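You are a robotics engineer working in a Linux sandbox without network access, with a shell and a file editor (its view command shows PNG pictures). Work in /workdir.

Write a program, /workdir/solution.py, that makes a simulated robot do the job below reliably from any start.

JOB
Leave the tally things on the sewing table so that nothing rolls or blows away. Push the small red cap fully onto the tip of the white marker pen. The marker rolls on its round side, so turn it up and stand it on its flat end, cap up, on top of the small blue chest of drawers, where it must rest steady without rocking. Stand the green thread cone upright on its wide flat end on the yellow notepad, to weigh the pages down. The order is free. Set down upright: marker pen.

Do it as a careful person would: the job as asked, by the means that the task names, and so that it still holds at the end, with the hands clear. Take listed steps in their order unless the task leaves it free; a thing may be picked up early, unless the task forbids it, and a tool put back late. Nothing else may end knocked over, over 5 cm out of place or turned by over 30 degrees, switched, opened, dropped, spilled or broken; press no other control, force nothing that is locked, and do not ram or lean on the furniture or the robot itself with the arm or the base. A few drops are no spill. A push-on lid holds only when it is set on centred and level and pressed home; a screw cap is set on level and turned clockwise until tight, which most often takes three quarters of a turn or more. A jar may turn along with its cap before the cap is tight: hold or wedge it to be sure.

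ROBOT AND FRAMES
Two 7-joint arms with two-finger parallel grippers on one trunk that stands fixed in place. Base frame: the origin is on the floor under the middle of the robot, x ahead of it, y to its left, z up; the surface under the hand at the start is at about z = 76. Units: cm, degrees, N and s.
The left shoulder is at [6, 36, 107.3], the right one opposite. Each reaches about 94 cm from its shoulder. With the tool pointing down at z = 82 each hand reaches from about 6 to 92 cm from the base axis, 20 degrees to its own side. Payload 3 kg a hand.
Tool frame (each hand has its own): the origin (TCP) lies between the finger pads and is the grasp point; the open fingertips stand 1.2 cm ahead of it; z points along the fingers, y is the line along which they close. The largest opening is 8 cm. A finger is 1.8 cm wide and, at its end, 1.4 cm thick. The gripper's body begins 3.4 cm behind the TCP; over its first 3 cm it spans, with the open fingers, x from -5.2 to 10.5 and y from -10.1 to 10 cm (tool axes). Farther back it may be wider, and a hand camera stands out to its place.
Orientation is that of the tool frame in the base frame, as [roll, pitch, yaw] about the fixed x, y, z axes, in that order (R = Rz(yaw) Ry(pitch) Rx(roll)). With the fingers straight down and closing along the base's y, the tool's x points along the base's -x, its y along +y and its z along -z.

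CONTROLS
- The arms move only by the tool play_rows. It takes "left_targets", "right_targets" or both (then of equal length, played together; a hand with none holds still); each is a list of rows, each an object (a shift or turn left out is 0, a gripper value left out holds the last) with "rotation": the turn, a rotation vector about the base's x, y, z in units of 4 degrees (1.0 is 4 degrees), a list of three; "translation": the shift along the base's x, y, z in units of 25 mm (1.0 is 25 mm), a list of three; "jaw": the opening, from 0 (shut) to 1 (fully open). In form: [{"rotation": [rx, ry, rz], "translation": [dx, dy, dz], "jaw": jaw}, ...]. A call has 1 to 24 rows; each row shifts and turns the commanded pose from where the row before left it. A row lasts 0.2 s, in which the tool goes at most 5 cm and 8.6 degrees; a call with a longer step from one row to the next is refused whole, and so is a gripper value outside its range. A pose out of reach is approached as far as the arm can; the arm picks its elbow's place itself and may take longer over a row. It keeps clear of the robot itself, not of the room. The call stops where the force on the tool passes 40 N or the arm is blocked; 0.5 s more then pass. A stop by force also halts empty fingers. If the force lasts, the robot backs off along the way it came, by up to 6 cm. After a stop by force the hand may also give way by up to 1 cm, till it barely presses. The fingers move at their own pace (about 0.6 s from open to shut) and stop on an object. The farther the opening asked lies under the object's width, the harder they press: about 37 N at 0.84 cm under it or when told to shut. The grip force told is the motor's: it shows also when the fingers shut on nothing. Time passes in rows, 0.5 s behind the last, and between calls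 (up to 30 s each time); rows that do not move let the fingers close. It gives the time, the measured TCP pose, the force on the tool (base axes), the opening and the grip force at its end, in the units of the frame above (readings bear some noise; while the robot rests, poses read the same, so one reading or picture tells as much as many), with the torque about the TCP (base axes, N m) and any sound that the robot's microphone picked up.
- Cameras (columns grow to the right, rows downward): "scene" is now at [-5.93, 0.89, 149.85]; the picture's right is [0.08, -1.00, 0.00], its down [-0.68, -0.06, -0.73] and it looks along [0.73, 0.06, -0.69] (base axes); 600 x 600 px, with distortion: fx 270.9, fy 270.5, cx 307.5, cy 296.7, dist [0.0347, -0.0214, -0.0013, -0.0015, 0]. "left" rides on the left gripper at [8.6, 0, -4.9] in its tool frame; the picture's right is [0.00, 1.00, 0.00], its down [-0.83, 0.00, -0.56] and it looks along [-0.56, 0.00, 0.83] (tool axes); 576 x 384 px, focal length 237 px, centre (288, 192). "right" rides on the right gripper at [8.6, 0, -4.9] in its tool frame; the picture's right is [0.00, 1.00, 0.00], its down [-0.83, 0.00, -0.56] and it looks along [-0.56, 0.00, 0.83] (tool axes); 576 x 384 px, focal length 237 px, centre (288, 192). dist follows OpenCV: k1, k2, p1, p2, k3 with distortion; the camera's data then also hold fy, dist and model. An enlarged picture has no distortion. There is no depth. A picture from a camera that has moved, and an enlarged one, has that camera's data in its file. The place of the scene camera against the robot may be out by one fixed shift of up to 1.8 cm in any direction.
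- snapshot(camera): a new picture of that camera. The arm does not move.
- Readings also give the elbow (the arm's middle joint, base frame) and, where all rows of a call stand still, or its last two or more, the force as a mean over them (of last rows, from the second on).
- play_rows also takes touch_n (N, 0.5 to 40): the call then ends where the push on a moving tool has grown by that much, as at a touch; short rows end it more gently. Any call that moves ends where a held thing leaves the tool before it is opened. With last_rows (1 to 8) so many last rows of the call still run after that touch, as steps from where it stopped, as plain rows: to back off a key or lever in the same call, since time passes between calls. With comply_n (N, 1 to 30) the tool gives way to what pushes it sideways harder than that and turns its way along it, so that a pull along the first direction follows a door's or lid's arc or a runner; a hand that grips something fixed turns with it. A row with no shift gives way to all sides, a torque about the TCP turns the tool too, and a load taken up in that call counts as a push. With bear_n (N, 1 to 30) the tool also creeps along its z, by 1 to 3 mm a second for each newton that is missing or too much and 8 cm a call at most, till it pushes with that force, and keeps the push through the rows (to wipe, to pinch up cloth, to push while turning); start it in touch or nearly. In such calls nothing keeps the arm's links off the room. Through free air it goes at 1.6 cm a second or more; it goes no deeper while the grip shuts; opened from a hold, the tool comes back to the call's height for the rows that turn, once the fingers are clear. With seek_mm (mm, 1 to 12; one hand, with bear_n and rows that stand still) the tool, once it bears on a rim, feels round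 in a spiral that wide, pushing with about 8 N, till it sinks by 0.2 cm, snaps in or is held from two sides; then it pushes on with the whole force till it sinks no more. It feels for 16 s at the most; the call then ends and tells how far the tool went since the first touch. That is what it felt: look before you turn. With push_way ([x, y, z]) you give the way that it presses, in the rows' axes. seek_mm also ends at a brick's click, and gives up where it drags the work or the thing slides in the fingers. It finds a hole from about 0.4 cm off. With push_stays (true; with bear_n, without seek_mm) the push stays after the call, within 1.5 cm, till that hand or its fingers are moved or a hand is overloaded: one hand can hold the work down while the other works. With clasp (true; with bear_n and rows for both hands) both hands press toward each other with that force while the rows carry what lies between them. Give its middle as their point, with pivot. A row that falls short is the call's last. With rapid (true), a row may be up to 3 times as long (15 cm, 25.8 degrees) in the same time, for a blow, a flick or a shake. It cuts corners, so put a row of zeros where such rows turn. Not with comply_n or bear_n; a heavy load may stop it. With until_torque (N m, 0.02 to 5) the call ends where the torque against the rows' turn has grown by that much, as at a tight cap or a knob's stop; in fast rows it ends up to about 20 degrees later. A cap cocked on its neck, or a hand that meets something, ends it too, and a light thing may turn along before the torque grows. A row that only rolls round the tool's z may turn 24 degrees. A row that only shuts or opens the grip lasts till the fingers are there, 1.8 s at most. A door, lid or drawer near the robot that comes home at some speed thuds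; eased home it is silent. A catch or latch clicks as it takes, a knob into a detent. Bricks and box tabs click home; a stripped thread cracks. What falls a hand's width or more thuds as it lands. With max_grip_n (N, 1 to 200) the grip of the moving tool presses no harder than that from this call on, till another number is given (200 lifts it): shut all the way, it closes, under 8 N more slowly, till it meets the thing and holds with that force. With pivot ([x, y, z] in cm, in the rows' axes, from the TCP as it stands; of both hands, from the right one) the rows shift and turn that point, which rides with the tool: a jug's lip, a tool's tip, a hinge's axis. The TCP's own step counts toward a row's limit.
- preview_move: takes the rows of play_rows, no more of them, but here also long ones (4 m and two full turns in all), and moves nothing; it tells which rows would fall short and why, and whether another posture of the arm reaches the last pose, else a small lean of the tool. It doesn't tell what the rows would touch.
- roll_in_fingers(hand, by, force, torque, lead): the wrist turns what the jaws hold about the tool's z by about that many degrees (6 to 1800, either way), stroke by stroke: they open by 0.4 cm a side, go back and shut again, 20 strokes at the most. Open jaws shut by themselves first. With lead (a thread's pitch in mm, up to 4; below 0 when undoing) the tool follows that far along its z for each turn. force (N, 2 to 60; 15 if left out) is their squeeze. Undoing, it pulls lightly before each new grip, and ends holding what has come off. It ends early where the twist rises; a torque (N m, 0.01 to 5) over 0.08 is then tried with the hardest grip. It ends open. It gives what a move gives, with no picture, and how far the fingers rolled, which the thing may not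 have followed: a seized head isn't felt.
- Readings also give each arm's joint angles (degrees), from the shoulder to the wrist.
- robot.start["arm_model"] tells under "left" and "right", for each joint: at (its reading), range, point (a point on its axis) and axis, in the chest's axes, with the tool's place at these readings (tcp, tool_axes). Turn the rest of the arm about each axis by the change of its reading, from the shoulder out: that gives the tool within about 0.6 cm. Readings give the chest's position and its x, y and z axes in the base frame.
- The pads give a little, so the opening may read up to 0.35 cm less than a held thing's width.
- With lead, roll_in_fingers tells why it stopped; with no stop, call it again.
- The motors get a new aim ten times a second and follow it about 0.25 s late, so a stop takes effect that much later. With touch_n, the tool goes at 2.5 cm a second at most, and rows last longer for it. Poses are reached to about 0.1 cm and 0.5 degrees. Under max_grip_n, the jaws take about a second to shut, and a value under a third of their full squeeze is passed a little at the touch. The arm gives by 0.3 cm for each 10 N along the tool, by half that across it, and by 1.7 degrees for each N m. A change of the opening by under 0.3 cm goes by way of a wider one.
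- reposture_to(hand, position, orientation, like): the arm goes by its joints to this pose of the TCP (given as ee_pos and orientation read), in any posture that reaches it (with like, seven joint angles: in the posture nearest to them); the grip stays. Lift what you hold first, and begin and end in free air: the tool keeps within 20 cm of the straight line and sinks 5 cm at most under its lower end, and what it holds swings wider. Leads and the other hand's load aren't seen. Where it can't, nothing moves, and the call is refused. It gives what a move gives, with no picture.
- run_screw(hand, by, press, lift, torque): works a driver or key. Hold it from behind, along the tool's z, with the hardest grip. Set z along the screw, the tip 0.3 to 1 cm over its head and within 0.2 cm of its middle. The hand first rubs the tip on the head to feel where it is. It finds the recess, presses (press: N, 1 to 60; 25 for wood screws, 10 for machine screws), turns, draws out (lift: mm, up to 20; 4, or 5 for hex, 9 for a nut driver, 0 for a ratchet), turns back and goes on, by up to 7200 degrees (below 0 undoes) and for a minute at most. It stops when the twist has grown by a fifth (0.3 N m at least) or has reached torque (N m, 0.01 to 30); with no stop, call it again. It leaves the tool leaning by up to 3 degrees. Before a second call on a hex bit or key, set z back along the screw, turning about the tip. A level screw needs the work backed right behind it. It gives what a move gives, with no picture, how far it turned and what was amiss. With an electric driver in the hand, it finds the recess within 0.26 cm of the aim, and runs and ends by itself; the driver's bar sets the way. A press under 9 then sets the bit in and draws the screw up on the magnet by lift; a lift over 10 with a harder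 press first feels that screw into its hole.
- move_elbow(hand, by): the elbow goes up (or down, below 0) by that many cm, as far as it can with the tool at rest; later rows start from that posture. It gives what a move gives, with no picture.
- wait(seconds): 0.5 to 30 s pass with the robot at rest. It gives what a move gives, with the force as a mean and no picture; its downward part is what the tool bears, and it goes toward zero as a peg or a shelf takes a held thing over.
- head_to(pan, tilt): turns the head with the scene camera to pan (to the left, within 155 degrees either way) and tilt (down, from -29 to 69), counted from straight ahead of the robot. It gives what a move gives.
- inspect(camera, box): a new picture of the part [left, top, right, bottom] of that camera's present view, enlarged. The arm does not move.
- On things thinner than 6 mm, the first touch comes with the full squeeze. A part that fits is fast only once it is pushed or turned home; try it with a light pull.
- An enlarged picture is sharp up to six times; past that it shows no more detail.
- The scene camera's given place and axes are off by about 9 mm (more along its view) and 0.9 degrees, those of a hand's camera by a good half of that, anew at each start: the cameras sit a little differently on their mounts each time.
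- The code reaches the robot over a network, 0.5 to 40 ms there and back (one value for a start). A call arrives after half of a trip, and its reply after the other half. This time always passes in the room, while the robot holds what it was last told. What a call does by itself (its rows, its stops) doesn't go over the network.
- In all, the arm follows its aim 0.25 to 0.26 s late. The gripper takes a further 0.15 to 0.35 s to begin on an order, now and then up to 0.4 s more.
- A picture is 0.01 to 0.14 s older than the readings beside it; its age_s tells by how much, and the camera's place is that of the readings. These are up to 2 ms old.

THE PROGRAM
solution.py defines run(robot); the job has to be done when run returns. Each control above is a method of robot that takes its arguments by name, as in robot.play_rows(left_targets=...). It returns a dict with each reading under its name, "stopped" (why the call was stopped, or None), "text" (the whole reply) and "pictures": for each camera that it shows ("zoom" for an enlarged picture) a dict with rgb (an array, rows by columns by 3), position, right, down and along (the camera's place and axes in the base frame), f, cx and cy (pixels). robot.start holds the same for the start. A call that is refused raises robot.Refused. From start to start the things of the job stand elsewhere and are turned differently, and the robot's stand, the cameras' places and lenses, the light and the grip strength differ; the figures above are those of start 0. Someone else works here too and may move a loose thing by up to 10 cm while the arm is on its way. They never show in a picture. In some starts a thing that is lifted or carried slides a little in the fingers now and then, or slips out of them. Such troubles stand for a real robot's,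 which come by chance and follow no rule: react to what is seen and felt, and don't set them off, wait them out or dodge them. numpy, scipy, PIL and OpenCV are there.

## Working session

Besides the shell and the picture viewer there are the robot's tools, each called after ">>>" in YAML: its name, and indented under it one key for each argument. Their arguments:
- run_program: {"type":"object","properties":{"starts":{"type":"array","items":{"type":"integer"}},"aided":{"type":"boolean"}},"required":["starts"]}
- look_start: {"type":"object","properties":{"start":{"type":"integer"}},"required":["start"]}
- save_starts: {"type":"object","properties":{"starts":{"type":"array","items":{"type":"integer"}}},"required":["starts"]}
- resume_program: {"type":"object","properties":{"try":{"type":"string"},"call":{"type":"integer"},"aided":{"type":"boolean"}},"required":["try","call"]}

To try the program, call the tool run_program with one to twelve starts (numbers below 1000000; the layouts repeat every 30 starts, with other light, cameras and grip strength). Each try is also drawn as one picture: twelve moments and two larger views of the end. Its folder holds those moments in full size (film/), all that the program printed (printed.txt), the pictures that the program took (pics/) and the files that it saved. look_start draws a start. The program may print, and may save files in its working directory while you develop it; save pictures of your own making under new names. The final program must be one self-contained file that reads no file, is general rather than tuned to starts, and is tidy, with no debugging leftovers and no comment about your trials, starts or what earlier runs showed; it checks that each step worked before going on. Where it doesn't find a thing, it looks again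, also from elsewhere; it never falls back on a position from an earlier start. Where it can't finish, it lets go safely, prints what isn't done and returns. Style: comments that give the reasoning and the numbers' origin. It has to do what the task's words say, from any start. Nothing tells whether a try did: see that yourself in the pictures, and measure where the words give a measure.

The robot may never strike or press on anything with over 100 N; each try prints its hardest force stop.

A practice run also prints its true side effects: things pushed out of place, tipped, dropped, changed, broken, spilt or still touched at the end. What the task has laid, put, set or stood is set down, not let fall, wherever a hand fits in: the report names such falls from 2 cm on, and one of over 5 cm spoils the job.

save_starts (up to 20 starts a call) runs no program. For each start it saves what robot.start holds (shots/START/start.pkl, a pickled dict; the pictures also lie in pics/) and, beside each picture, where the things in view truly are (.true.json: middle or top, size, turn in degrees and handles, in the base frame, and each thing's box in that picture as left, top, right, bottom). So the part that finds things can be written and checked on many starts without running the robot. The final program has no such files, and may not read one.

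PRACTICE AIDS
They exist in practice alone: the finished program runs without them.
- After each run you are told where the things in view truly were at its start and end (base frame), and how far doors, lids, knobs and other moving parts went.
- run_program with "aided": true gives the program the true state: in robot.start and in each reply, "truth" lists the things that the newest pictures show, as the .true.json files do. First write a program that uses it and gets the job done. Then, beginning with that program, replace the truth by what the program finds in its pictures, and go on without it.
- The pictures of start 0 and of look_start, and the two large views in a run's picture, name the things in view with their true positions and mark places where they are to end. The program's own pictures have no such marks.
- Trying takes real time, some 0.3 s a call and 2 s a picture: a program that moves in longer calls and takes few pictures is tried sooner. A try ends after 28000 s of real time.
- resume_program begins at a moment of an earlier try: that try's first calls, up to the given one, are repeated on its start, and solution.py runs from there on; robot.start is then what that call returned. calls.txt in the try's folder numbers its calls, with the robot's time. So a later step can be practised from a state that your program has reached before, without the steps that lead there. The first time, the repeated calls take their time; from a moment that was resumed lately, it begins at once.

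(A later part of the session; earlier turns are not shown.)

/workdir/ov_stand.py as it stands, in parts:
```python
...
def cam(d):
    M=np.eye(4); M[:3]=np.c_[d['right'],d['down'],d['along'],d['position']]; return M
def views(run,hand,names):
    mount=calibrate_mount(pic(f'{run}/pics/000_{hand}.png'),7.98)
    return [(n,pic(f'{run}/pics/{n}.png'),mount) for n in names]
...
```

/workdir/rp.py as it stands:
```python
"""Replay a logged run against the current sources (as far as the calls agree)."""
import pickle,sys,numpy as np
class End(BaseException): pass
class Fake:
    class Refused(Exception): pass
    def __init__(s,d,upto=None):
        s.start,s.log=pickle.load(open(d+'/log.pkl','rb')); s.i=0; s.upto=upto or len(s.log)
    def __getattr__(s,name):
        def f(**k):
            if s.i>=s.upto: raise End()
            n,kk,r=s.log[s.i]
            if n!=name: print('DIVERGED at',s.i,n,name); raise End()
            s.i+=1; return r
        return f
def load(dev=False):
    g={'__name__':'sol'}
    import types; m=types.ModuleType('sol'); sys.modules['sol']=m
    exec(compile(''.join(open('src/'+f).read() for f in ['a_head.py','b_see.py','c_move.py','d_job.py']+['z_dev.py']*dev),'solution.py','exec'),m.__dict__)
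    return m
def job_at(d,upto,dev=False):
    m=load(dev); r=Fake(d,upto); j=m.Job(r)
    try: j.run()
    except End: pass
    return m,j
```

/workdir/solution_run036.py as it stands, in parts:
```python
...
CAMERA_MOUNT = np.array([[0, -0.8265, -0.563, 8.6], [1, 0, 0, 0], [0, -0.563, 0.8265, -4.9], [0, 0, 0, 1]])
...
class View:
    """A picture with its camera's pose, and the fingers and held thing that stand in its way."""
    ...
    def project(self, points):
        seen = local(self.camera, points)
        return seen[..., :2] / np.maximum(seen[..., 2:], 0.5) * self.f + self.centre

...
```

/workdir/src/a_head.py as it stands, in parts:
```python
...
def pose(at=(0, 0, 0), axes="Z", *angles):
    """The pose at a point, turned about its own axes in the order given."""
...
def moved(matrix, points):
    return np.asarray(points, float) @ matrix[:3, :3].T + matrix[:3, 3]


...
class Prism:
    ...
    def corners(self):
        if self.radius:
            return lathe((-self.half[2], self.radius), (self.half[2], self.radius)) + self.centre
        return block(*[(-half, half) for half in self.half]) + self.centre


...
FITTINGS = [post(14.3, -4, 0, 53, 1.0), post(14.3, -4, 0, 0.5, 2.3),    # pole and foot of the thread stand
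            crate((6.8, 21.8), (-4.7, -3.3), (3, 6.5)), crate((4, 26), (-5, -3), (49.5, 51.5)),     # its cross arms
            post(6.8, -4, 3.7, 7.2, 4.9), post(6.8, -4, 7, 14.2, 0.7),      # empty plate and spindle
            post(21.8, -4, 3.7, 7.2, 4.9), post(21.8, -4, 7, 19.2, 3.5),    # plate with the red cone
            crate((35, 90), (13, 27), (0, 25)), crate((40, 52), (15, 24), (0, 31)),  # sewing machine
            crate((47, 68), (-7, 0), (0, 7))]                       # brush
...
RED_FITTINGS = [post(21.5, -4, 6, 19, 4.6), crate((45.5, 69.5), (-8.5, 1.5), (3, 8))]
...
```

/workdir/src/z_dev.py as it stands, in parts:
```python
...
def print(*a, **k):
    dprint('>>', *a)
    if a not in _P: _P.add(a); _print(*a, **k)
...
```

View /tmp/m2025.png

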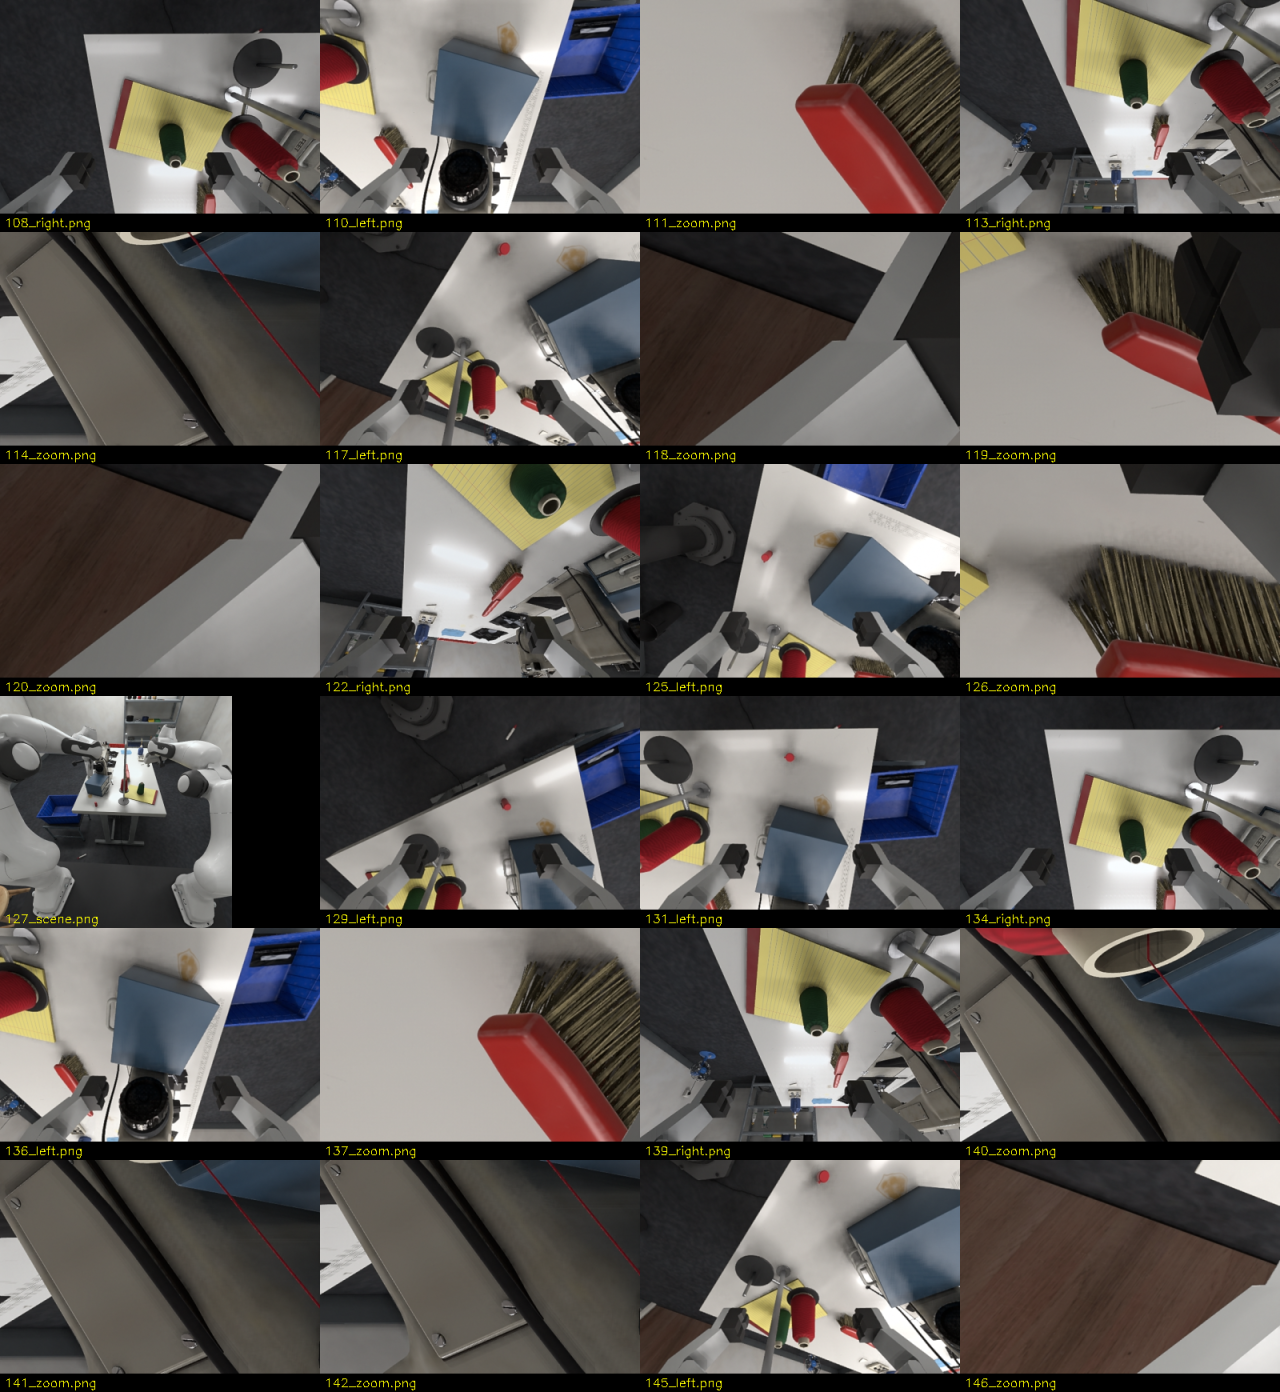

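```bash
cd /workdir && export OMP_NUM_THREADS=1 && cat > ov_brush.py <<'EOF'
from ov_stand import *
ims=[]
for run,T,names in [('runs/039_start2025',pose((57,5,76)),['110_left','113_right','122_right','096_left','125_left','126_zoom'])]:
    for n in names:
        h='right' if 'right' in n else 'left'
        (_,d,mount),=views(run,h,[n])
        v=View(d,cam(d)@np.linalg.inv(CAMERA_MOUNT)@mount,np.ones(3,np.float32))
        S=1 if 'zoom' in n else 3; im=cv2.resize(d['rgb'][...,::-1],None,fx=S,fy=S,interpolation=cv2.INTER_CUBIC)
        for p,col in ((RED_FITTINGS[1],(0,255,0)),(FITTINGS[-1],(255,128,0))):
            cv2.polylines(im,[cv2.convexHull((v.project(moved(T,p.corners()))*S).astype(np.int32))],True,col,1)
        c=(v.project(moved(T,(53,-4,4)))*S).astype(int)
        if 'zoom' in n: im=cv2.resize(im,(450,360))
        else:
            x=int(np.clip(c[0]-225,0,im.shape[1]-450)); y=int(np.clip(c[1]-180,0,im.shape[0]-360)); im=im[y:y+360,x:x+450]
        ims.append(im)
cv2.imwrite('/tmp/ov.png',np.vstack([np.hstack(ims[i:i+3]) for i in range(0,len(ims),3)]))
EOF
python3 ov_brush.py; python3 - <<'EOF'
import json,glob,collections
c=collections.Counter()
for f in glob.glob('/workdir/shots/*/pics/*.true.json'):
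    for t in json.load(open(f))['things']: c[t['name']]+=1
print(dict(c))
EOF
```

```text
{'marker pen': 240, 'small parts chest': 240, 'green thread cone': 240, 'tally pad': 240, 'marker cap': 240, 'red thread cone': 222, 'upper parts drawer': 168, 'handwheel': 210, 'power switch': 18, 'stitch length dial': 129, 'lower parts drawer': 132, 'reverse lever': 87, 'bobbin winder latch': 114, 'bobbin winder spindle': 30, 'speed dial': 27, 'spare presser foot': 15}
```

View /tmp/ov.png

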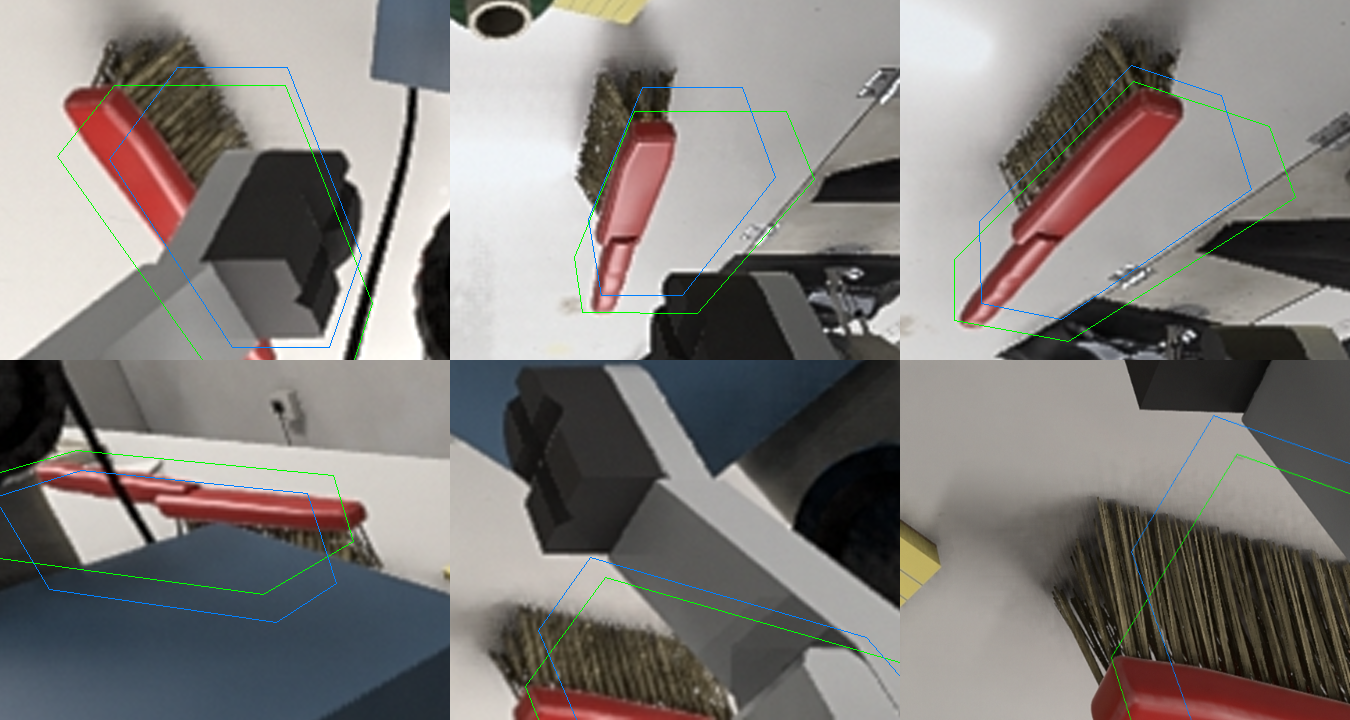

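```bash
cd /workdir; ls; wc -l solution.py src/*.py; cat ov_brush.py; grep -n "RED_FITTINGS\|FITTINGS" src/*.py
```

```text
ba.py
build.sh
cal.py
chs.py
data
dbg.py
drops.pkl
e25.py
e26.py
e27.py
e28.py
e29.py
ed.py
exp_mouth.py
ikt.py
lg.sh
lib0.py
mk_drops.py
mont.py
ov_brush.py
ov_stand.py
over.py
pc.py
pics
pm.py
pv.py
rp.py
runs
setA
setB
setC
setD
shots
show.py
solution.py
solution_run036.py
src
src_bak1
src_bak2
src_bak3
src_bak4
src_bak5
src_bak6
src_bak7
src_bak8
src_bak9
st_cap.py
st_cap2.py
start0
stats.py
t1.py
t_1005.py
t_a.py
t_any.py
t_arm.py
t_c.py
t_cap80.py
t_chest.py
t_drop.py
t_drop2.py
t_drop3.py
t_drop4.py
t_end.py
t_end2.py
t_geo.py
t_h87.py
t_held.py
t_heval.py
t_hold.py
t_hset.py
t_lean.py
t_mask.py
t_moved.py
t_off.py
t_one.py
t_ov.py
t_plan.py
t_rec.py
t_reg.py
t_see.py
t_start.py
t_stat.py
t_table.py
tab.py
th.sh
tr.py
tri.py
  1684 solution.py
   201 src/a_head.py
   422 src/b_see.py
   331 src/c_move.py
   730 src/d_job.py
    38 src/x_corner.py
    17 src/x_drop.py
    14 src/x_edge.py
     8 src/x_hand.py
    27 src/x_lay.py
    34 src/x_lay2.py
    62 src/x_sweep.py
    78 src/z_dev.py
  3646 total
from ov_stand import *
ims=[]
for run,T,names in [('runs/039_start2025',pose((57,5,76)),['110_left','113_right','122_right','096_left','125_left','126_zoom'])]:
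    for n in names:
        h='right' if 'right' in n else 'left'
        (_,d,mount),=views(run,h,[n])
        v=View(d,cam(d)@np.linalg.inv(CAMERA_MOUNT)@mount,np.ones(3,np.float32))
        S=1 if 'zoom' in n else 3; im=cv2.resize(d['rgb'][...,::-1],None,fx=S,fy=S,interpolation=cv2.INTER_CUBIC)
        for p,col in ((RED_FITTINGS[1],(0,255,0)),(FITTINGS[-1],(255,128,0))):
            cv2.polylines(im,[cv2.convexHull((v.project(moved(T,p.corners()))*S).astype(np.int32))],True,col,1)
        c=(v.project(moved(T,(53,-4,4)))*S).astype(int)
        if 'zoom' in n: im=cv2.resize(im,(450,360))
        else:
            x=int(np.clip(c[0]-225,0,im.shape[1]-450)); y=int(np.clip(c[1]-180,0,im.shape[0]-360)); im=im[y:y+360,x:x+450]
        ims.append(im)
cv2.imwrite('/tmp/ov.png',np.vstack([np.hstack(ims[i:i+3]) for i in range(0,len(ims),3)]))
src/a_head.py:191:FITTINGS = [post(14.3, -4, 0, 53, 1.0), post(14.3, -4, 0, 0.5, 2.3),    # pole and foot of the thread stand
src/a_head.py:199:RED_FITTINGS = [post(21.5, -4, 6, 19, 4.6), crate((45.5, 69.5), (-8.5, 1.5), (3, 8))]
src/b_see.py:295:        return [(self.table, FITTINGS)] + [(things[shape], shape.prisms) for shape in things if shape not in skip]
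src/b_see.py:304:        parts = [moved(self.table, prism.corners()) for prism in RED_FITTINGS]
src/b_see.py:310:        solids = [moved(self.table, prism.corners()) for prism in FITTINGS]
```

```bash
cd /workdir; cat src/a_head.py
```

```text
"""Stand the green cone on the notepad, cap the marker and stand it on the chest of drawers.

The marker is first stood on the table, so that one hand can put the cap on from above and
press it home against the table. It is then lifted by its cap on to the chest.

Each round of work begins with a look and does whatever is still missing. A thing that was
moved or has slipped is therefore simply found and taken again.

Units are cm, degrees and N. A pose is a 4x4 matrix; a tool pose that the arm is sent to is a
"stance" [x, y, z, heading, roll, tilt]. Shapes were measured in enlarged hand-camera pictures.
"""
from collections import Counter
from contextlib import suppress
from dataclasses import dataclass
from itertools import product

import cv2
import numpy as np
from scipy.ndimage import map_coordinates
from scipy.optimize import minimize
from scipy.spatial.distance import cdist
from scipy.spatial.transform import Rotation

HANDS = ("left", "right")
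UP = np.array([0.0, 0.0, 1.0])
TABLE_Z = 76.0
TABLE_HALF_WIDTH = 40.0
WORK_DEPTH = 62.0           # the loose things are sought this far in from the table's front edge


class Trouble(Exception):
    """A step did not work; the message says what was seen or felt."""


class Slid(Trouble):
    """The grip went slack or the opening changed while a thing was carried."""


class Blocked(Trouble):
    """There is no free way to where a hand has to go."""


class Awkward(Trouble):
    """No grip is free with which a thing could be brought to its place."""

    def __init__(self, shape):
        super().__init__(f"no hand can take the {shape.name} where it has to go")
        self.shape = shape


class Missing(Trouble):
    """A search of the whole table did not find a thing."""


# ---------------------------------------------------------------------------------- geometry

def pose(at=(0, 0, 0), axes="Z", *angles):
    """The pose at a point, turned about its own axes in the order given."""
    matrix = np.eye(4)
    matrix[:3, 3] = at
    for axis, angle in zip(axes, np.radians(angles)):
        i, j = {"X": (1, 2), "Y": (2, 0), "Z": (0, 1)}[axis]
        turn = np.eye(4)
        turn[i, i] = turn[j, j] = np.cos(angle)
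        turn[j, i], turn[i, j] = np.sin(angle), -np.sin(angle)
        matrix = matrix @ turn
    return matrix


def moved(matrix, points):
    return np.asarray(points, float) @ matrix[:3, :3].T + matrix[:3, 3]


def local(matrix, points):
    return (np.asarray(points, float) - matrix[:3, 3]) @ matrix[:3, :3]


def heading_of(vector):
    return np.degrees(np.arctan2(vector[1], vector[0]))


def wrapped(angle, period=360):
    """The same angle, within half a period of zero."""
    return (angle + period / 2) % period - period / 2


def lathe(*profile):
    """Corner points of a convex round body from its (height, radius) profile."""
    angle = np.linspace(0, 2 * np.pi, 24, endpoint=False)
    return np.vstack([np.c_[r * np.cos(angle), r * np.sin(angle), np.full(24, z)] for z, r in profile])


def block(xs, ys, zs):
    return np.array([(x, y, z) for x in xs for y in ys for z in zs], float)


def surroundings(points, matrix, margin):
    """Points of a thing, moved to its pose and spread by a margin to all sides."""
    return (moved(matrix, points)[:, None] + block(*[(-margin, margin)] * 3)).reshape(-1, 3)


@dataclass(frozen=True)
class Prism:
    """An obstacle: a rectangle with rounded corners, drawn out along z. Covers box and cylinder."""
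    centre: tuple
    half: tuple
    radius: float = 0.0

    def distance(self, points):
        beyond = np.abs(points - self.centre) - self.half
        flat = np.hypot(*np.moveaxis(np.maximum(beyond[..., :2], 0), -1, 0))
        flat += np.minimum(beyond[..., :2].max(-1), 0) - self.radius
        high = beyond[..., 2]
        return np.hypot(np.maximum(flat, 0), np.maximum(high, 0)) + np.minimum(np.maximum(flat, high), 0)

    def corners(self):
        if self.radius:
            return lathe((-self.half[2], self.radius), (self.half[2], self.radius)) + self.centre
        return block(*[(-half, half) for half in self.half]) + self.centre


def post(x, y, low, high, radius):
    return Prism((x, y, (low + high) / 2), (0, 0, (high - low) / 2), radius)


def crate(xs, ys, zs):
    limits = np.array([xs, ys, zs], float)
    return Prism(tuple(limits.mean(1)), tuple(np.diff(limits)[:, 0] / 2))


# ------------------------------------------------------------------------------------ things

@dataclass(frozen=True, eq=False)
class Shape:
    """A kind of thing. Its origin is the middle of the face it stands on, z runs up its axis."""
    name: str
    colour: str
    coloured: list          # convex parts that show this colour
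    plain: list             # its other convex parts
    prisms: list
    height: float
    lying: tuple = None     # on its side: height of the origin, and lean of the axis from upright
    spins: tuple = (0,)     # turns about its axis from which a fit is begun
    pale: tuple = ()        # flat faces that are grey, or that glare may turn white

    @property
    def middle(self):
        """The point of the axis in the middle of the coloured parts."""
        heights = self.coloured[0][:, 2]
        return UP * (heights.min() + heights.max()) / 2

    def parts(self, matrix):
        """Corner points of all its convex parts, at a pose."""
        return [moved(matrix, part) for part in self.coloured + self.plain]

    def pale_faces(self, matrix, eye):
        """Corner points of the pale faces that are turned to a camera, at a pose."""
        return [moved(matrix, face) for face in self.pale
                if (local(matrix, eye) - face.mean(0)) @ (face.mean(0) - self.middle) > 0]


RADIUS = 0.9                # of both barrel and cap
BARREL_TOP = 8.75           # the cap's mouth comes to rest here when it is home
NECK_TOP = 11.25            # a cap that misses the neck stands on it at this height
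CAP_HEIGHT = 4.7
BARREL = lathe((0, RADIUS), (BARREL_TOP, RADIUS))
CAP_TOP = lathe((CAP_HEIGHT, 0.74))
CAP_PARTS = [lathe((0, RADIUS), (4.48, RADIUS), (CAP_HEIGHT, 0.74)),
             block((0.85, 1.25), (-0.17, 0.17), (0.8, 4.33))]       # the clip marks the cap's x

PEN = Shape("marker pen", "red",
            [lathe((BARREL_TOP, 0.55), (10.8, 0.55), (11.3, 0.3)), lathe((11.3, 0.18), (11.9, 0.18), (12.2, 0.02))],
            [BARREL], [post(0, 0, 0, 12.2, RADIUS)], 12.2, (RADIUS, 90))
CAP = Shape("cap", "red", CAP_PARTS, [], [post(0, 0, 0, CAP_HEIGHT, 1.1)], CAP_HEIGHT,
            (RADIUS, 90), (60, 180, 300), (CAP_TOP,))
CAPPED = Shape("capped marker", "red", [part + UP * BARREL_TOP for part in CAP_PARTS], [BARREL],
               [post(0, 0, 0, 13.45, 1.1)], BARREL_TOP + CAP_HEIGHT, (RADIUS, 90), (60, 180, 300),
               (CAP_TOP + UP * BARREL_TOP,))
CONE = Shape("green cone", "green", [lathe((0.5, 3.4), (10.3, 2.44), (10.7, 1.3))], [lathe((10.7, 1.2), (12, 1.2))],
             [post(0, 0, 0, top, radius) for top, radius in ((5, 3.4), (8, 2.9), (10.5, 2.5), (12, 1.2))],
             12.0, (3.42, 95.5))
PAD = Shape("notepad", "yellow", [block((-10.5, 10.5), (-13.7, 13.7), (0.4, 0.8))], [],
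            [crate((-10.5, 10.5), (-13.7, 13.7), (0, 0.8))], 0.8, None, (0, 45, 90, 135))
# The grey drawer fronts and their handles may be at either end.
CHEST = Shape("chest of drawers", "slate", [block((-8, 8), (-9, 9), (0, 12.2))], [],
              [crate((-8, 8), (-9, 9), (0, 12.2)), crate((-10.8, 10.8), (-4, 4), (0, 8.6))], 12.2, None,
              (0, 30, 60, 90, 120, 150), tuple(block((x,), (-9, 9), (0, 12.2)) for x in (8, -8)))

# The fixed fittings, from the middle of the table's front edge (x inward, y to the left), with 0.4 cm to
# spare. The thread stand's plates begin at 6.2 cm, but a hand under them needs 2.5 cm to lift a thing.
FITTINGS = [post(14.3, -4, 0, 53, 1.0), post(14.3, -4, 0, 0.5, 2.3),    # pole and foot of the thread stand
            crate((6.8, 21.8), (-4.7, -3.3), (3, 6.5)), crate((4, 26), (-5, -3), (49.5, 51.5)),     # its cross arms
            post(6.8, -4, 3.7, 7.2, 4.9), post(6.8, -4, 7, 14.2, 0.7),      # empty plate and spindle
            post(21.8, -4, 3.7, 7.2, 4.9), post(21.8, -4, 7, 19.2, 3.5),    # plate with the red cone
            crate((35, 90), (13, 27), (0, 25)), crate((40, 52), (15, 24), (0, 31)),  # sewing machine
            crate((47, 68), (-7, 0), (0, 7))]                       # brush
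# Other red things, with 1.3 cm to spare for an error in their place: on the table the red cone and
# the brush's handle, and on the notepad the binding strip, which may be at either end.
RED_FITTINGS = [post(21.5, -4, 6, 19, 4.6), crate((45.5, 69.5), (-8.5, 1.5), (3, 8))]
BINDING = [block((-11.8, 11.8), (13 * end, 17.3 * end), (0, 1)) for end in (1, -1)]
```

```bash
cd /workdir; cat src/b_see.py
```

```text
# ------------------------------------------------------------------------------------ seeing

# The hand camera on the tool as built: columns are the picture's right, down and line of view.
CAMERA_MOUNT = np.array([[0, -0.8265, -0.563, 8.6], [1, 0, 0, 0], [0, -0.563, 0.8265, -4.9], [0, 0, 0, 1]])
# Corners of the dark face that a finger pad turns to the camera; y counts from the gripping face.
PAD_FACE = np.array([[0.94, 0.89, 1.02], [0.7, 0.02, 1.18], [0.94, 0, -0.52], [1.0, 0.91, -0.55]])
FINGER_PARTS = [block((-1.0, 1.0), (-0.03, 1.45), (-1.0, 1.25)),
                np.vstack([block((-1.0, 1.05), (0, 1.5), (-0.6,)), block((-1.1, 1.1), (0.2, 3.0), (-3.6,))])]
HAND_FRONT = block((-2.2, 2.2), (-10, 10), (-4.4, -3.4))      # shows at the foot of the picture


def finger_points(points, opening):
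    """The same points on both fingers, in the tool frame."""
    return [(points + (0, opening / 2, 0)) * (1, side, 1) for side in (1, -1)]


def calibrate_mount(picture, opening):
    """Find where a hand camera really sits (up to 1.3 cm off) from the two pads in its picture."""
    grey = np.log(cv2.GaussianBlur(picture["rgb"].astype(np.float32).mean(2), (0, 0), 0.8) + 8)
    slopes = [cv2.Sobel(grey, cv2.CV_32F, 1 - k, k) / 8 for k in (0, 1)]

    def pixels(seen):
        return seen[..., :2] / seen[..., 2:] * picture["f"] + (picture["cx"], picture["cy"])

    points, normals = [], []
    for face in finger_points(PAD_FACE, opening):
        corners = pixels(local(CAMERA_MOUNT, face))
        for i in range(4):
            normal = (corners[i] - corners[i - 1])[::-1] * (1, -1)
            normal *= np.sign(normal @ (corners[i] - corners.mean(0))) / np.linalg.norm(normal)
            points.append(np.linspace(face[i - 1], face[i], 12)[1:-1])
            normals.append(np.tile(normal, (10, 1)))
    points, normals = local(CAMERA_MOUNT, np.vstack(points)), np.vstack(normals)

    def contrast(seen):
        # The face is darker than all around it; tanh keeps one strong edge from deciding alone.
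        at = np.moveaxis(pixels(seen)[..., ::-1] - 0.5, -1, 0)
        rise = sum(map_coordinates(slopes[k], at, order=1) * normals[:, k] for k in (0, 1))
        return np.tanh(rise / 0.12).mean(-1)

    across = np.arange(-1.2, 1.21, 0.06)
    shifts = np.stack(np.meshgrid(across, across, np.arange(-1.68, 1.7, 0.12)), -1).reshape(-1, 3)
    first = np.r_[shifts[contrast(points - shifts[:, None]).argmax()], 0]
    simplex = first + np.vstack([np.zeros(4), np.diag([0.05, 0.05, 0.05, 0.5])])
    result = minimize(lambda x: -contrast(local(pose(x[:3], "Z", x[3]), points)), first, method="Nelder-Mead",
                      options={"initial_simplex": simplex, "xatol": 2e-3, "fatol": 1e-4})
    return CAMERA_MOUNT @ pose(result.x[:3], "Z", result.x[3])


def white_gains(picture):
    """Gains that take out a camera's colour cast: most of what is bright here is grey or white."""
    pixels = picture["rgb"][::4, ::4].reshape(-1, 3).astype(np.float32)
    top, low = pixels.max(1), pixels.min(1)
    grey = pixels[(top < 245) & (low > 70) & (low > 0.7 * top)]
    return np.median(grey[:, 1:2] / grey, 0) if len(grey) > 50 else np.ones(3, np.float32)


class View:
    """A picture with its camera's pose, and the fingers and held thing that stand in its way."""

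    def __init__(self, picture, camera, gains, hand=(), load=None):
        self.camera, self.hand, self.load = camera, list(hand), load or {}
        self.f, self.centre = picture["f"], np.array([picture["cx"], picture["cy"]])
        rgb = picture["rgb"]
        if picture.get("dist") is not None:
            lens = np.array([[self.f, 0, self.centre[0]], [0, self.f, self.centre[1]], [0, 0, 1]])
            rgb = cv2.undistort(rgb, lens, np.array(picture["dist"], float))
        # Overexposed white has lost its cast, so the gains must not give it the opposite one.
        balanced = np.minimum(rgb * gains, 255 * gains.min())
        self.image = cv2.GaussianBlur(balanced.astype(np.float32), (0, 0), 0.8)
        self.size = np.array(rgb.shape[1::-1])
        self.masks = {}

    def project(self, points):
        seen = local(self.camera, points)
        return seen[..., :2] / np.maximum(seen[..., 2:], 0.5) * self.f + self.centre

    def depth(self, point):
        return local(self.camera, point)[..., 2]

    def hit(self, pixels, height):
        """Where the rays through pixels meet a level plane (far away, if they never do)."""
        flat = (np.asarray(pixels, float) - self.centre) / self.f
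        rays = np.concatenate([flat, np.ones_like(flat[..., :1])], -1) @ self.camera[:3, :3].T
        return self.camera[:3, 3] + rays * (height - self.camera[2, 3]) / np.minimum(rays[..., 2:], -1e-3)

    def paint(self, parts):
        canvas = np.zeros(self.size[::-1], np.uint8)
        for part in parts:
            if self.depth(part).max() > 1:
                hull = cv2.convexHull(np.clip(self.project(part) - 0.5, -2e4, 2e4).astype(np.float32))
                cv2.fillConvexPoly(canvas, np.round(hull * 16).astype(np.int32), 1, shift=4)
        return canvas > 0

    def mask(self, colour):
        """Pixels of a colour. Shares of the brightness are used, so that shade does not matter."""
        if colour not in self.masks:
            r, g, b = np.moveaxis(self.image, -1, 0)
            if colour == "red":
                strength = r - np.maximum(g, b)
                gate = strength > np.maximum(0.25 * r, 12)
            elif colour == "green":
                strength = g - np.maximum(r, b)
                gate = strength > 0.13 * g + 1.8       # under the hand the cone is all but black
            elif colour == "yellow":
                strength = np.minimum(r, g) - b
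                gate = (strength > 0.14 * g) & (g > 0.88 * r) & (g > 70)
            else:   # slate: its green lies half way from red to blue, that of the blue crate near red
                strength = b - r
                gate = (strength > 8 + 0.035 * b) & (g - r > 0.3 * strength) & (g - r < 0.75 * strength)
            # A blurred edge lies where the colour has fallen to half of what it is just inside.
            inside = cv2.dilate(np.where(gate, strength, 0), np.ones((5, 5)))
            self.masks[colour] = (inside > 0) & (strength > 0.5 * inside)
        return self.masks[colour]

    def outside(self, parts, pixels):
        """Signed distance in pixels from the joint outline of convex parts."""
        distances = []
        for part in parts:
            hull = cv2.convexHull(self.project(part).astype(np.float32))[:, 0].astype(float)
            normals = (np.roll(hull, -1, 0) - hull)[:, ::-1] * (1, -1)
            normals /= np.maximum(np.linalg.norm(normals, axis=1, keepdims=True), 1e-9)
            distances.append((pixels @ normals.T - (normals * hull).sum(1)).max(1))
        return np.min(distances, 0)


# What other things may do to a pixel, as bits: show the same colour there, or stand in front.
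ALIKE, HIDDEN = 1, 2


def outline(mask, cover):
    """Points (column, row, veiled) on the edge of a mask, leaving out those of other things of its colour.

    A veiled point may be where something in front begins: the thing reaches at least that far.
    """
    alike, hidden = (cv2.dilate(cover & bit, np.ones((5, 5))) > 0 for bit in (ALIKE, HIDDEN))
    rows, columns = np.nonzero((mask[1:] != mask[:-1]) & ~alike[1:])
    level = np.c_[columns + 0.5, rows + 1.0, hidden[rows, columns]]
    rows, columns = np.nonzero((mask[:, 1:] != mask[:, :-1]) & ~alike[:, 1:])
    return np.vstack([level, np.c_[columns + 1.0, rows + 0.5, hidden[rows, columns]]])


def fit(view, shape, points, pose_of, first, spread, slack=0.5):
    """Move a model until its outline runs through the points; returns its pose.

    pose_of turns parameters into a pose, and spread is how far each is expected from first.
    The tolerance narrows from slack times the thing's width, so that edges of other things drop
    out. Points inside the outline count less, as glare and unknown things in front make such edges.
    """
    def distances(x):
        matrix = pose_of(x)
        beyond = view.outside([moved(matrix, part) for part in shape.coloured], points[:, :2])
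        # The colour also ends where pale faces and plain parts begin.
        for part in shape.pale_faces(matrix, view.camera[:3, 3]) + [moved(matrix, part) for part in shape.plain]:
            rim = -view.outside([part], points[:, :2])
            beyond = np.where(np.abs(rim) < np.abs(beyond), rim, beyond)
        return np.where(points[:, 2], np.maximum(beyond, 0), beyond)

    x, spread = np.array(first, float), np.array(spread, float)
    width = np.ptp(view.project(moved(pose_of(x), np.vstack(shape.coloured))), axis=0).min()
    points = points[::len(points) // 200 + 1]
    for tolerance in np.geomspace(max(slack * width, 3), max(0.015 * width, 1.5), 12) if len(points) >= 10 else ():
        now = distances(x)
        slopes = np.array([distances(x + step) - now for step in np.diag(spread * 0.004)]).T / 0.004
        # Neighbouring points err together, so all of them count as some 60 separate ones.
        weights = np.where(now < 0, 0.6, 1) / (1 + (now / tolerance) ** 2) ** 2 * 60 / len(points) / tolerance ** 2
        stiffness = slopes.T @ (weights[:, None] * slopes) + np.eye(len(x))
        x -= spread * np.linalg.solve(stiffness, slopes.T @ (weights * now) + (x - first) / spread)
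    return pose_of(x)


def misfit(view, shape, matrix, cover, spill_counts=True):
    """Share of a thing's area, at this pose, on which picture and model disagree; infinite if unseen.

    They disagree where the colour leaves gaps in the model, and where it spills over its outline.
    """
    parts = [moved(matrix, part) for part in shape.coloured]
    if view.depth(parts[0]).min() < 1:
        return np.inf
    camera, heights = local(matrix, view.camera[:3, 3])[2], shape.coloured[0][:, 2]
    in_front = [part for part in shape.plain
                if (camera < heights.min() if part[:, 2].mean() < heights.min() else camera > heights.max())]
    drawn, mask = view.paint(parts), view.mask(shape.colour)
    model = drawn & (cover & HIDDEN == 0) & ~view.paint([moved(matrix, part) for part in in_front])
    whole = cv2.contourArea(cv2.convexHull(view.project(parts[0]).astype(np.float32)))
    if model.sum() < max(0.3 * whole, 8):
        return np.inf
    labels = cv2.connectedComponents(mask.astype(np.uint8))[1]
    spill = np.isin(labels, np.unique(labels[model & mask])) & ~drawn & (cover & ALIKE == 0)
    gaps = model & ~mask
    # Pale faces leave holes in the colour, and glare may do so anywhere on the smooth chest.
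    pale = view.paint(shape.pale_faces(matrix, view.camera[:3, 3]))
    excused = np.where(pale, 0.9, 0.5 * (shape is CHEST))[gaps].sum()
    # What is half hidden is easier to match wrongly.
    doubt = 0.2 * max(1 - (model & (cover == 0)).sum() / whole, 0)
    return (spill_counts * spill.sum() + gaps.sum() - excused) / model.sum() + doubt


def wrong_end(view, matrix):
    """Whether the cap's end that faces the camera belies a pose. Its outline is much the same either way round."""
    eye = local(matrix, view.camera[:3, 3]) - CAP.middle
    if abs(eye[2]) - CAP_HEIGHT / 2 < 0.15 * np.linalg.norm(eye):       # neither end shows
        return False
    mouth = eye[2] < 0
    rings = [view.project(moved(matrix, lathe((0 if mouth else CAP_HEIGHT, radius)))) for radius in (0.2, 0.72)]
    middle, rim = (np.median(map_coordinates(view.image[..., 0], ring.T[::-1] - 0.5, order=1)) for ring in rings)
    return mouth != (middle < 0.88 * rim)       # the bore is a third darker than its rim, the top is even


def best(results):
    """The (misfit, pose) with the least misfit."""
    return min(results, key=lambda result: result[0], default=(np.inf, None))


def find_table(views):
    """The pose of the middle of the table's front edge, from its bright rim against the floor."""
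    points, inward, weights = [], [], []
    for view in views:
        grey = cv2.GaussianBlur(view.image.min(2), (0, 0), 1.0)
        level = (np.log(grey + 10) * 45).astype(np.uint8)
        rows, columns = np.nonzero(cv2.Canny(level, 40, 70) & (cv2.dilate(grey, np.ones((7, 7))) > 95))
        along = np.dstack([cv2.Sobel(grey, cv2.CV_32F, 0, 1), -cv2.Sobel(grey, cv2.CV_32F, 1, 0)])[rows, columns]
        pixels = np.c_[columns, rows] + 0.5
        at = view.hit(pixels, TABLE_Z)[:, :2]
        along = view.hit(pixels + along / (np.hypot(*along.T)[:, None] + 1e-6), TABLE_Z)[:, :2] - at
        near = np.hypot(*at.T) < 140
        points.append(at[near])
        inward.append((along[:, ::-1] * (1, -1) / (np.hypot(*along.T)[:, None] + 1e-9))[near])
        # The scene camera's place is known three times worse than that of a hand's.
        weights.append(np.full(near.sum(), 1.0 if view.hand else 0.3))
    points, inward, weights = np.vstack(points), np.vstack(inward), np.concatenate(weights)

    def vote(offsets, chosen, low, high):
        edges = np.arange(low, high, 0.5)
        counts = np.histogram(offsets[chosen], edges, weights=weights[chosen])[0]
        votes = np.convolve(counts, [0.5, 1, 1, 1, 0.5], "same")
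        return votes.max(), edges[votes.argmax()] + 0.25

    results = []
    for yaw in np.arange(-120, 120, 0.5):
        axes = pose((0, 0, 0), "Z", yaw)[:2, :2]
        (x, y), (to_x, to_y) = (points @ axes).T, (inward @ axes).T
        front_votes, front = vote(x, to_x > 0.97, 25, 85)
        side_votes, middle = vote(y + np.sign(to_y) * TABLE_HALF_WIDTH, (np.abs(to_y) > 0.97) & (x > front), -30, 30)
        results.append((np.sqrt(front_votes * side_votes), yaw, front, middle))
    votes, yaw, front, middle = max(results)
    # Both a front and a side edge must have shown over some 40 pixels.
    return pose((0, 0, TABLE_Z), "Z", yaw) @ pose((front, middle, 0)) if votes > 40 else None


def stands(matrix):
    return matrix[2, 2] > 0.9


class Scene:
    """What is known of the table and of where the loose things are."""

    def __init__(self, table):
        self.table = table
        self.things = {}
        self.last_seen = {}     # where a thing that has gone from sight may still be

    def forget(self, shape):
        self.last_seen[shape] = self.things.pop(shape)

    def remove(self, shape):
        """Take a thing off the table's plan; returns the pose it had."""
        self.last_seen.pop(shape, None)
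        return self.things.pop(shape)

    def from_edge(self, points):
        """How far in from the nearest edge of the table points lie."""
        x, y, _ = np.moveaxis(local(self.table, points), -1, 0)
        return np.minimum(x, TABLE_HALF_WIDTH - np.abs(y))

    def on_table(self, point):
        """Whether a point lies in the part of the table that is searched, give or take 3 cm."""
        return self.from_edge(point) > -3 and local(self.table, point)[0] < WORK_DEPTH

    def over(self, base, point, margin=0.0):
        """Whether a point lies over the chest or the pad, that far in from its edge."""
        return base in self.things and bool(
            (np.abs(local(self.things[base], point)[:2]) < np.array(base.prisms[0].half[:2]) - margin).all())

    def bases(self, point):
        """Those of chest and pad that lie under a point."""
        return [base for base in (CHEST, PAD) if self.over(base, point) and point[2] > TABLE_Z + base.height - 0.5]

    def floor(self, point):
        """Height of the surface that something at this point rests on."""
        return TABLE_Z + max((base.height for base in self.bases(point)), default=0)

    def obstacles(self, skip=()):
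        things = {**self.last_seen, **self.things}
        return [(self.table, FITTINGS)] + [(things[shape], shape.prisms) for shape in things if shape not in skip]

    def room(self, points, skip):
        """The distance from points to the nearest obstacle."""
        return np.min([prism.distance(local(matrix, points))
                       for matrix, prisms in self.obstacles(skip) for prism in prisms], 0)

    def lookalikes(self, shape):
        """Corner points of the things outside the job that have this thing's colour."""
        parts = [moved(self.table, prism.corners()) for prism in RED_FITTINGS]
        parts += [moved(self.things[PAD], end) for end in BINDING if PAD in self.things]
        return parts if shape.colour == "red" else []

    def cover(self, view, shape, point):
        """What the known things do to each pixel, for a thing at this point."""
        solids = [moved(self.table, prism.corners()) for prism in FITTINGS]
        alike = self.lookalikes(shape)
        # The camera looks in between the fingers, so they hide nothing of a slim thing that they hold.
        hiding = view.hand[:1] if shape in view.load and shape is not CONE else list(view.hand)
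        for other, matrix in {**self.things, **view.load}.items():
            if other not in (shape, PAD) and not self.over(other, point):
                (hiding if other in view.load else solids).extend(other.parts(matrix))
                if other.colour == shape.colour:
                    alike += [surroundings(part, matrix, 0.2) for part in other.coloured]
        eye = view.camera[:3, 3]
        hiding += [solid for solid in solids if shape not in view.load and
                   (shape is PAD or np.hypot(*(solid.mean(0) - eye)[:2]) < np.hypot(*(point - eye)[:2]))]
        return (ALIKE * view.paint(alike) + HIDDEN * view.paint(hiding)).astype(np.uint8)

    def agreement(self, view, shape):
        """The misfit of a thing at the place where it is thought to be, and the part of it due to gaps."""
        if shape not in self.things:
            return np.inf, np.inf
        matrix = self.things[shape]
        cover = self.cover(view, shape, moved(matrix, shape.middle))
        return misfit(view, shape, matrix, cover), misfit(view, shape, matrix, cover, spill_counts=False)

    def patches(self, view, shape):
        """Where patches of the right colour and size lie, as (point, height of the surface under it)."""
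        held = [part for other, matrix in view.load.items() for part in other.parts(matrix)]
        mask = view.mask(shape.colour) & ~view.paint(held + self.lookalikes(shape))
        _, _, stats, centres = cv2.connectedComponentsWithStats(mask.astype(np.uint8))
        size = np.ptp(shape.coloured[0], axis=0)
        broadside = size.prod() / size.min()
        rises = [shape.middle[2]] + ([shape.lying[0]] if shape.lying else [])
        found = []
        for area, centre in zip(stats[1:, cv2.CC_STAT_AREA], centres[1:] + 0.5):
            for floor in (TABLE_Z, TABLE_Z + PAD.height, TABLE_Z + CHEST.height) if shape.lying else (TABLE_Z,):
                points = [view.hit(centre, floor + rise) for rise in rises]
                # Seen end on or half hidden it is much smaller, and the chest shows up to three faces.
                points = [point for point in points if self.on_table(point)
                          and (not shape.lying or self.floor(point) == floor)
                          and area >= 8 and 0.12 < area * (view.depth(point) / view.f) ** 2 / broadside < 2.5]
                found += [(point, floor) for point in points[:1]]
        return found

    def match(self, view, shape, point, floor):
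        """The best (misfit, pose) for a thing that rests on the floor given and shows at this point."""
        cover = self.cover(view, shape, point)
        reach = 1.3 * np.ptp(shape.coloured[0], axis=0).max() * view.f / view.depth(point)
        points = outline(view.mask(shape.colour), cover)
        points = points[np.linalg.norm(points[:, :2] - view.project(point), axis=1) < reach]
        # A guess is (height of the origin, lean, heading, spin, slack, handicap, the point's height over the middle).
        guesses = [(floor, 0, 0, spin, 0.5, 0.01, 0) for spin in shape.spins]
        if shape is CHEST:      # seen from the front, only its top shows the colour
            guesses += [(floor, 0, 0, spin, 0.2, 0.01, shape.middle[2]) for spin in shape.spins]
        if shape is CONE and PAD in self.things:        # with its foot half on the pad it leans away from it
            away = heading_of(point - self.things[PAD][:3, 3])
            guesses += [(TABLE_Z + rise, lean, away, 0, 0.5, 0.04, 0) for rise, lean in ((0.5, 8), (0.9, 15))]
        if shape.lying:
            lying = (floor + shape.lying[0], shape.lying[1])
            guesses += [(*lying, heading, spin, 0.5, 0.01, 0) for heading in range(0, 360, 60) for spin in shape.spins]
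        if shape in self.things:
            # The known pose wins a tie: a clip before or behind the cap does not show in its outline.
            known = self.things[shape]
            if stands(known):
                guesses.append((floor, 0, 0, heading_of(known[:3, 0]), 0.15, 0, 0))
            else:
                guesses.append((*lying, heading_of(known[:3, 2]), heading_of(known[2, :2] * (-1, 1)), 0.15, 0, 0))
        results = []
        for origin, lean, heading, spin, slack, handicap, above in guesses if len(points) >= 10 else ():
            height = origin + shape.middle[2] * np.cos(np.radians(lean))
            at = view.hit(view.project(point), height + above)

            def pose_of(x):
                return pose((x[0], x[1], height), "ZYZ", x[2], lean, x[3]) @ pose(-shape.middle)

            if height > view.camera[2, 3] - 1:
                continue
            spread = (5, 5, 40 if lean else 1e-3, 40)
            matrix = fit(view, shape, points, pose_of, (*at[:2], heading, spin), spread, slack)
            if not stands(matrix):      # from afar it can look the same lying and standing; standing is the safer guess
                handicap += 0.002 * view.depth(at) + 0.06 * (shape is CAP and wrong_end(view, matrix))
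            elif lean and (self.over(PAD, matrix[:3, 3], 2) or not self.over(PAD, matrix[:3, 3], -4)):
                continue
            if self.on_table(moved(matrix, shape.middle)):
                results.append((misfit(view, shape, matrix, cover) + handicap, matrix))
        return best(results)

    def match_held(self, view, shape, tool, hold):
        """The best (misfit, hold) for a thing in the fingers that was last seen at this hold.

        Flat pads let a thing slide down along them and turn about the line of the grip, but hardly
        otherwise; it may also have been pushed aside as they shut. Such a change is believed only
        where it explains the picture clearly better.
        """
        cover = self.cover(view, shape, moved(tool @ hold, shape.middle))
        points = outline(view.mask(shape.colour), cover)
        down = -UP @ tool[:3, :3] * (1, 0, 1)

        def result(slide, turn, spread, slack):
            def pose_of(x):
                return tool @ pose(x[:3], "YXZ", *x[3:6]) @ hold @ pose((0, 0, 0), "Z", x[6])

            first = (*(slide * down), turn, 0, 0, 0)
            near = view.outside([surroundings(np.vstack(shape.coloured), pose_of(first), 1.0)], points[:, :2]) < 0
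            matrix = fit(view, shape, points[near], pose_of, first, spread, slack)
            return misfit(view, shape, matrix, cover), np.linalg.inv(tool) @ matrix

        error, kept = result(0, 0, (0.15, 0.1, 0.15, 0.7, 0.5, 0.5, 15), 0.15)
        slips = [result(slide, turn, (1, 0.1, 1, 15, 0.5, 0.5, 15), 0.4)
                 for slide in (0, 1, 2.5) for turn in (0, -20, 20) if error > 0.04]
        slips.append(result(0, 0, (0.6, 0.1, 0.6, 0.7, 0.5, 0.5, 15), 0.3))
        if shape is CONE:       # so thick a thing may also stay askew between the pads
            slips.append(result(0, 0, (0.6, 0.3, 0.6, 5, 8, 8, 15), 0.3))
        return best(slips) if 1.2 * best(slips)[0] + 0.05 < error else (error, kept)
```

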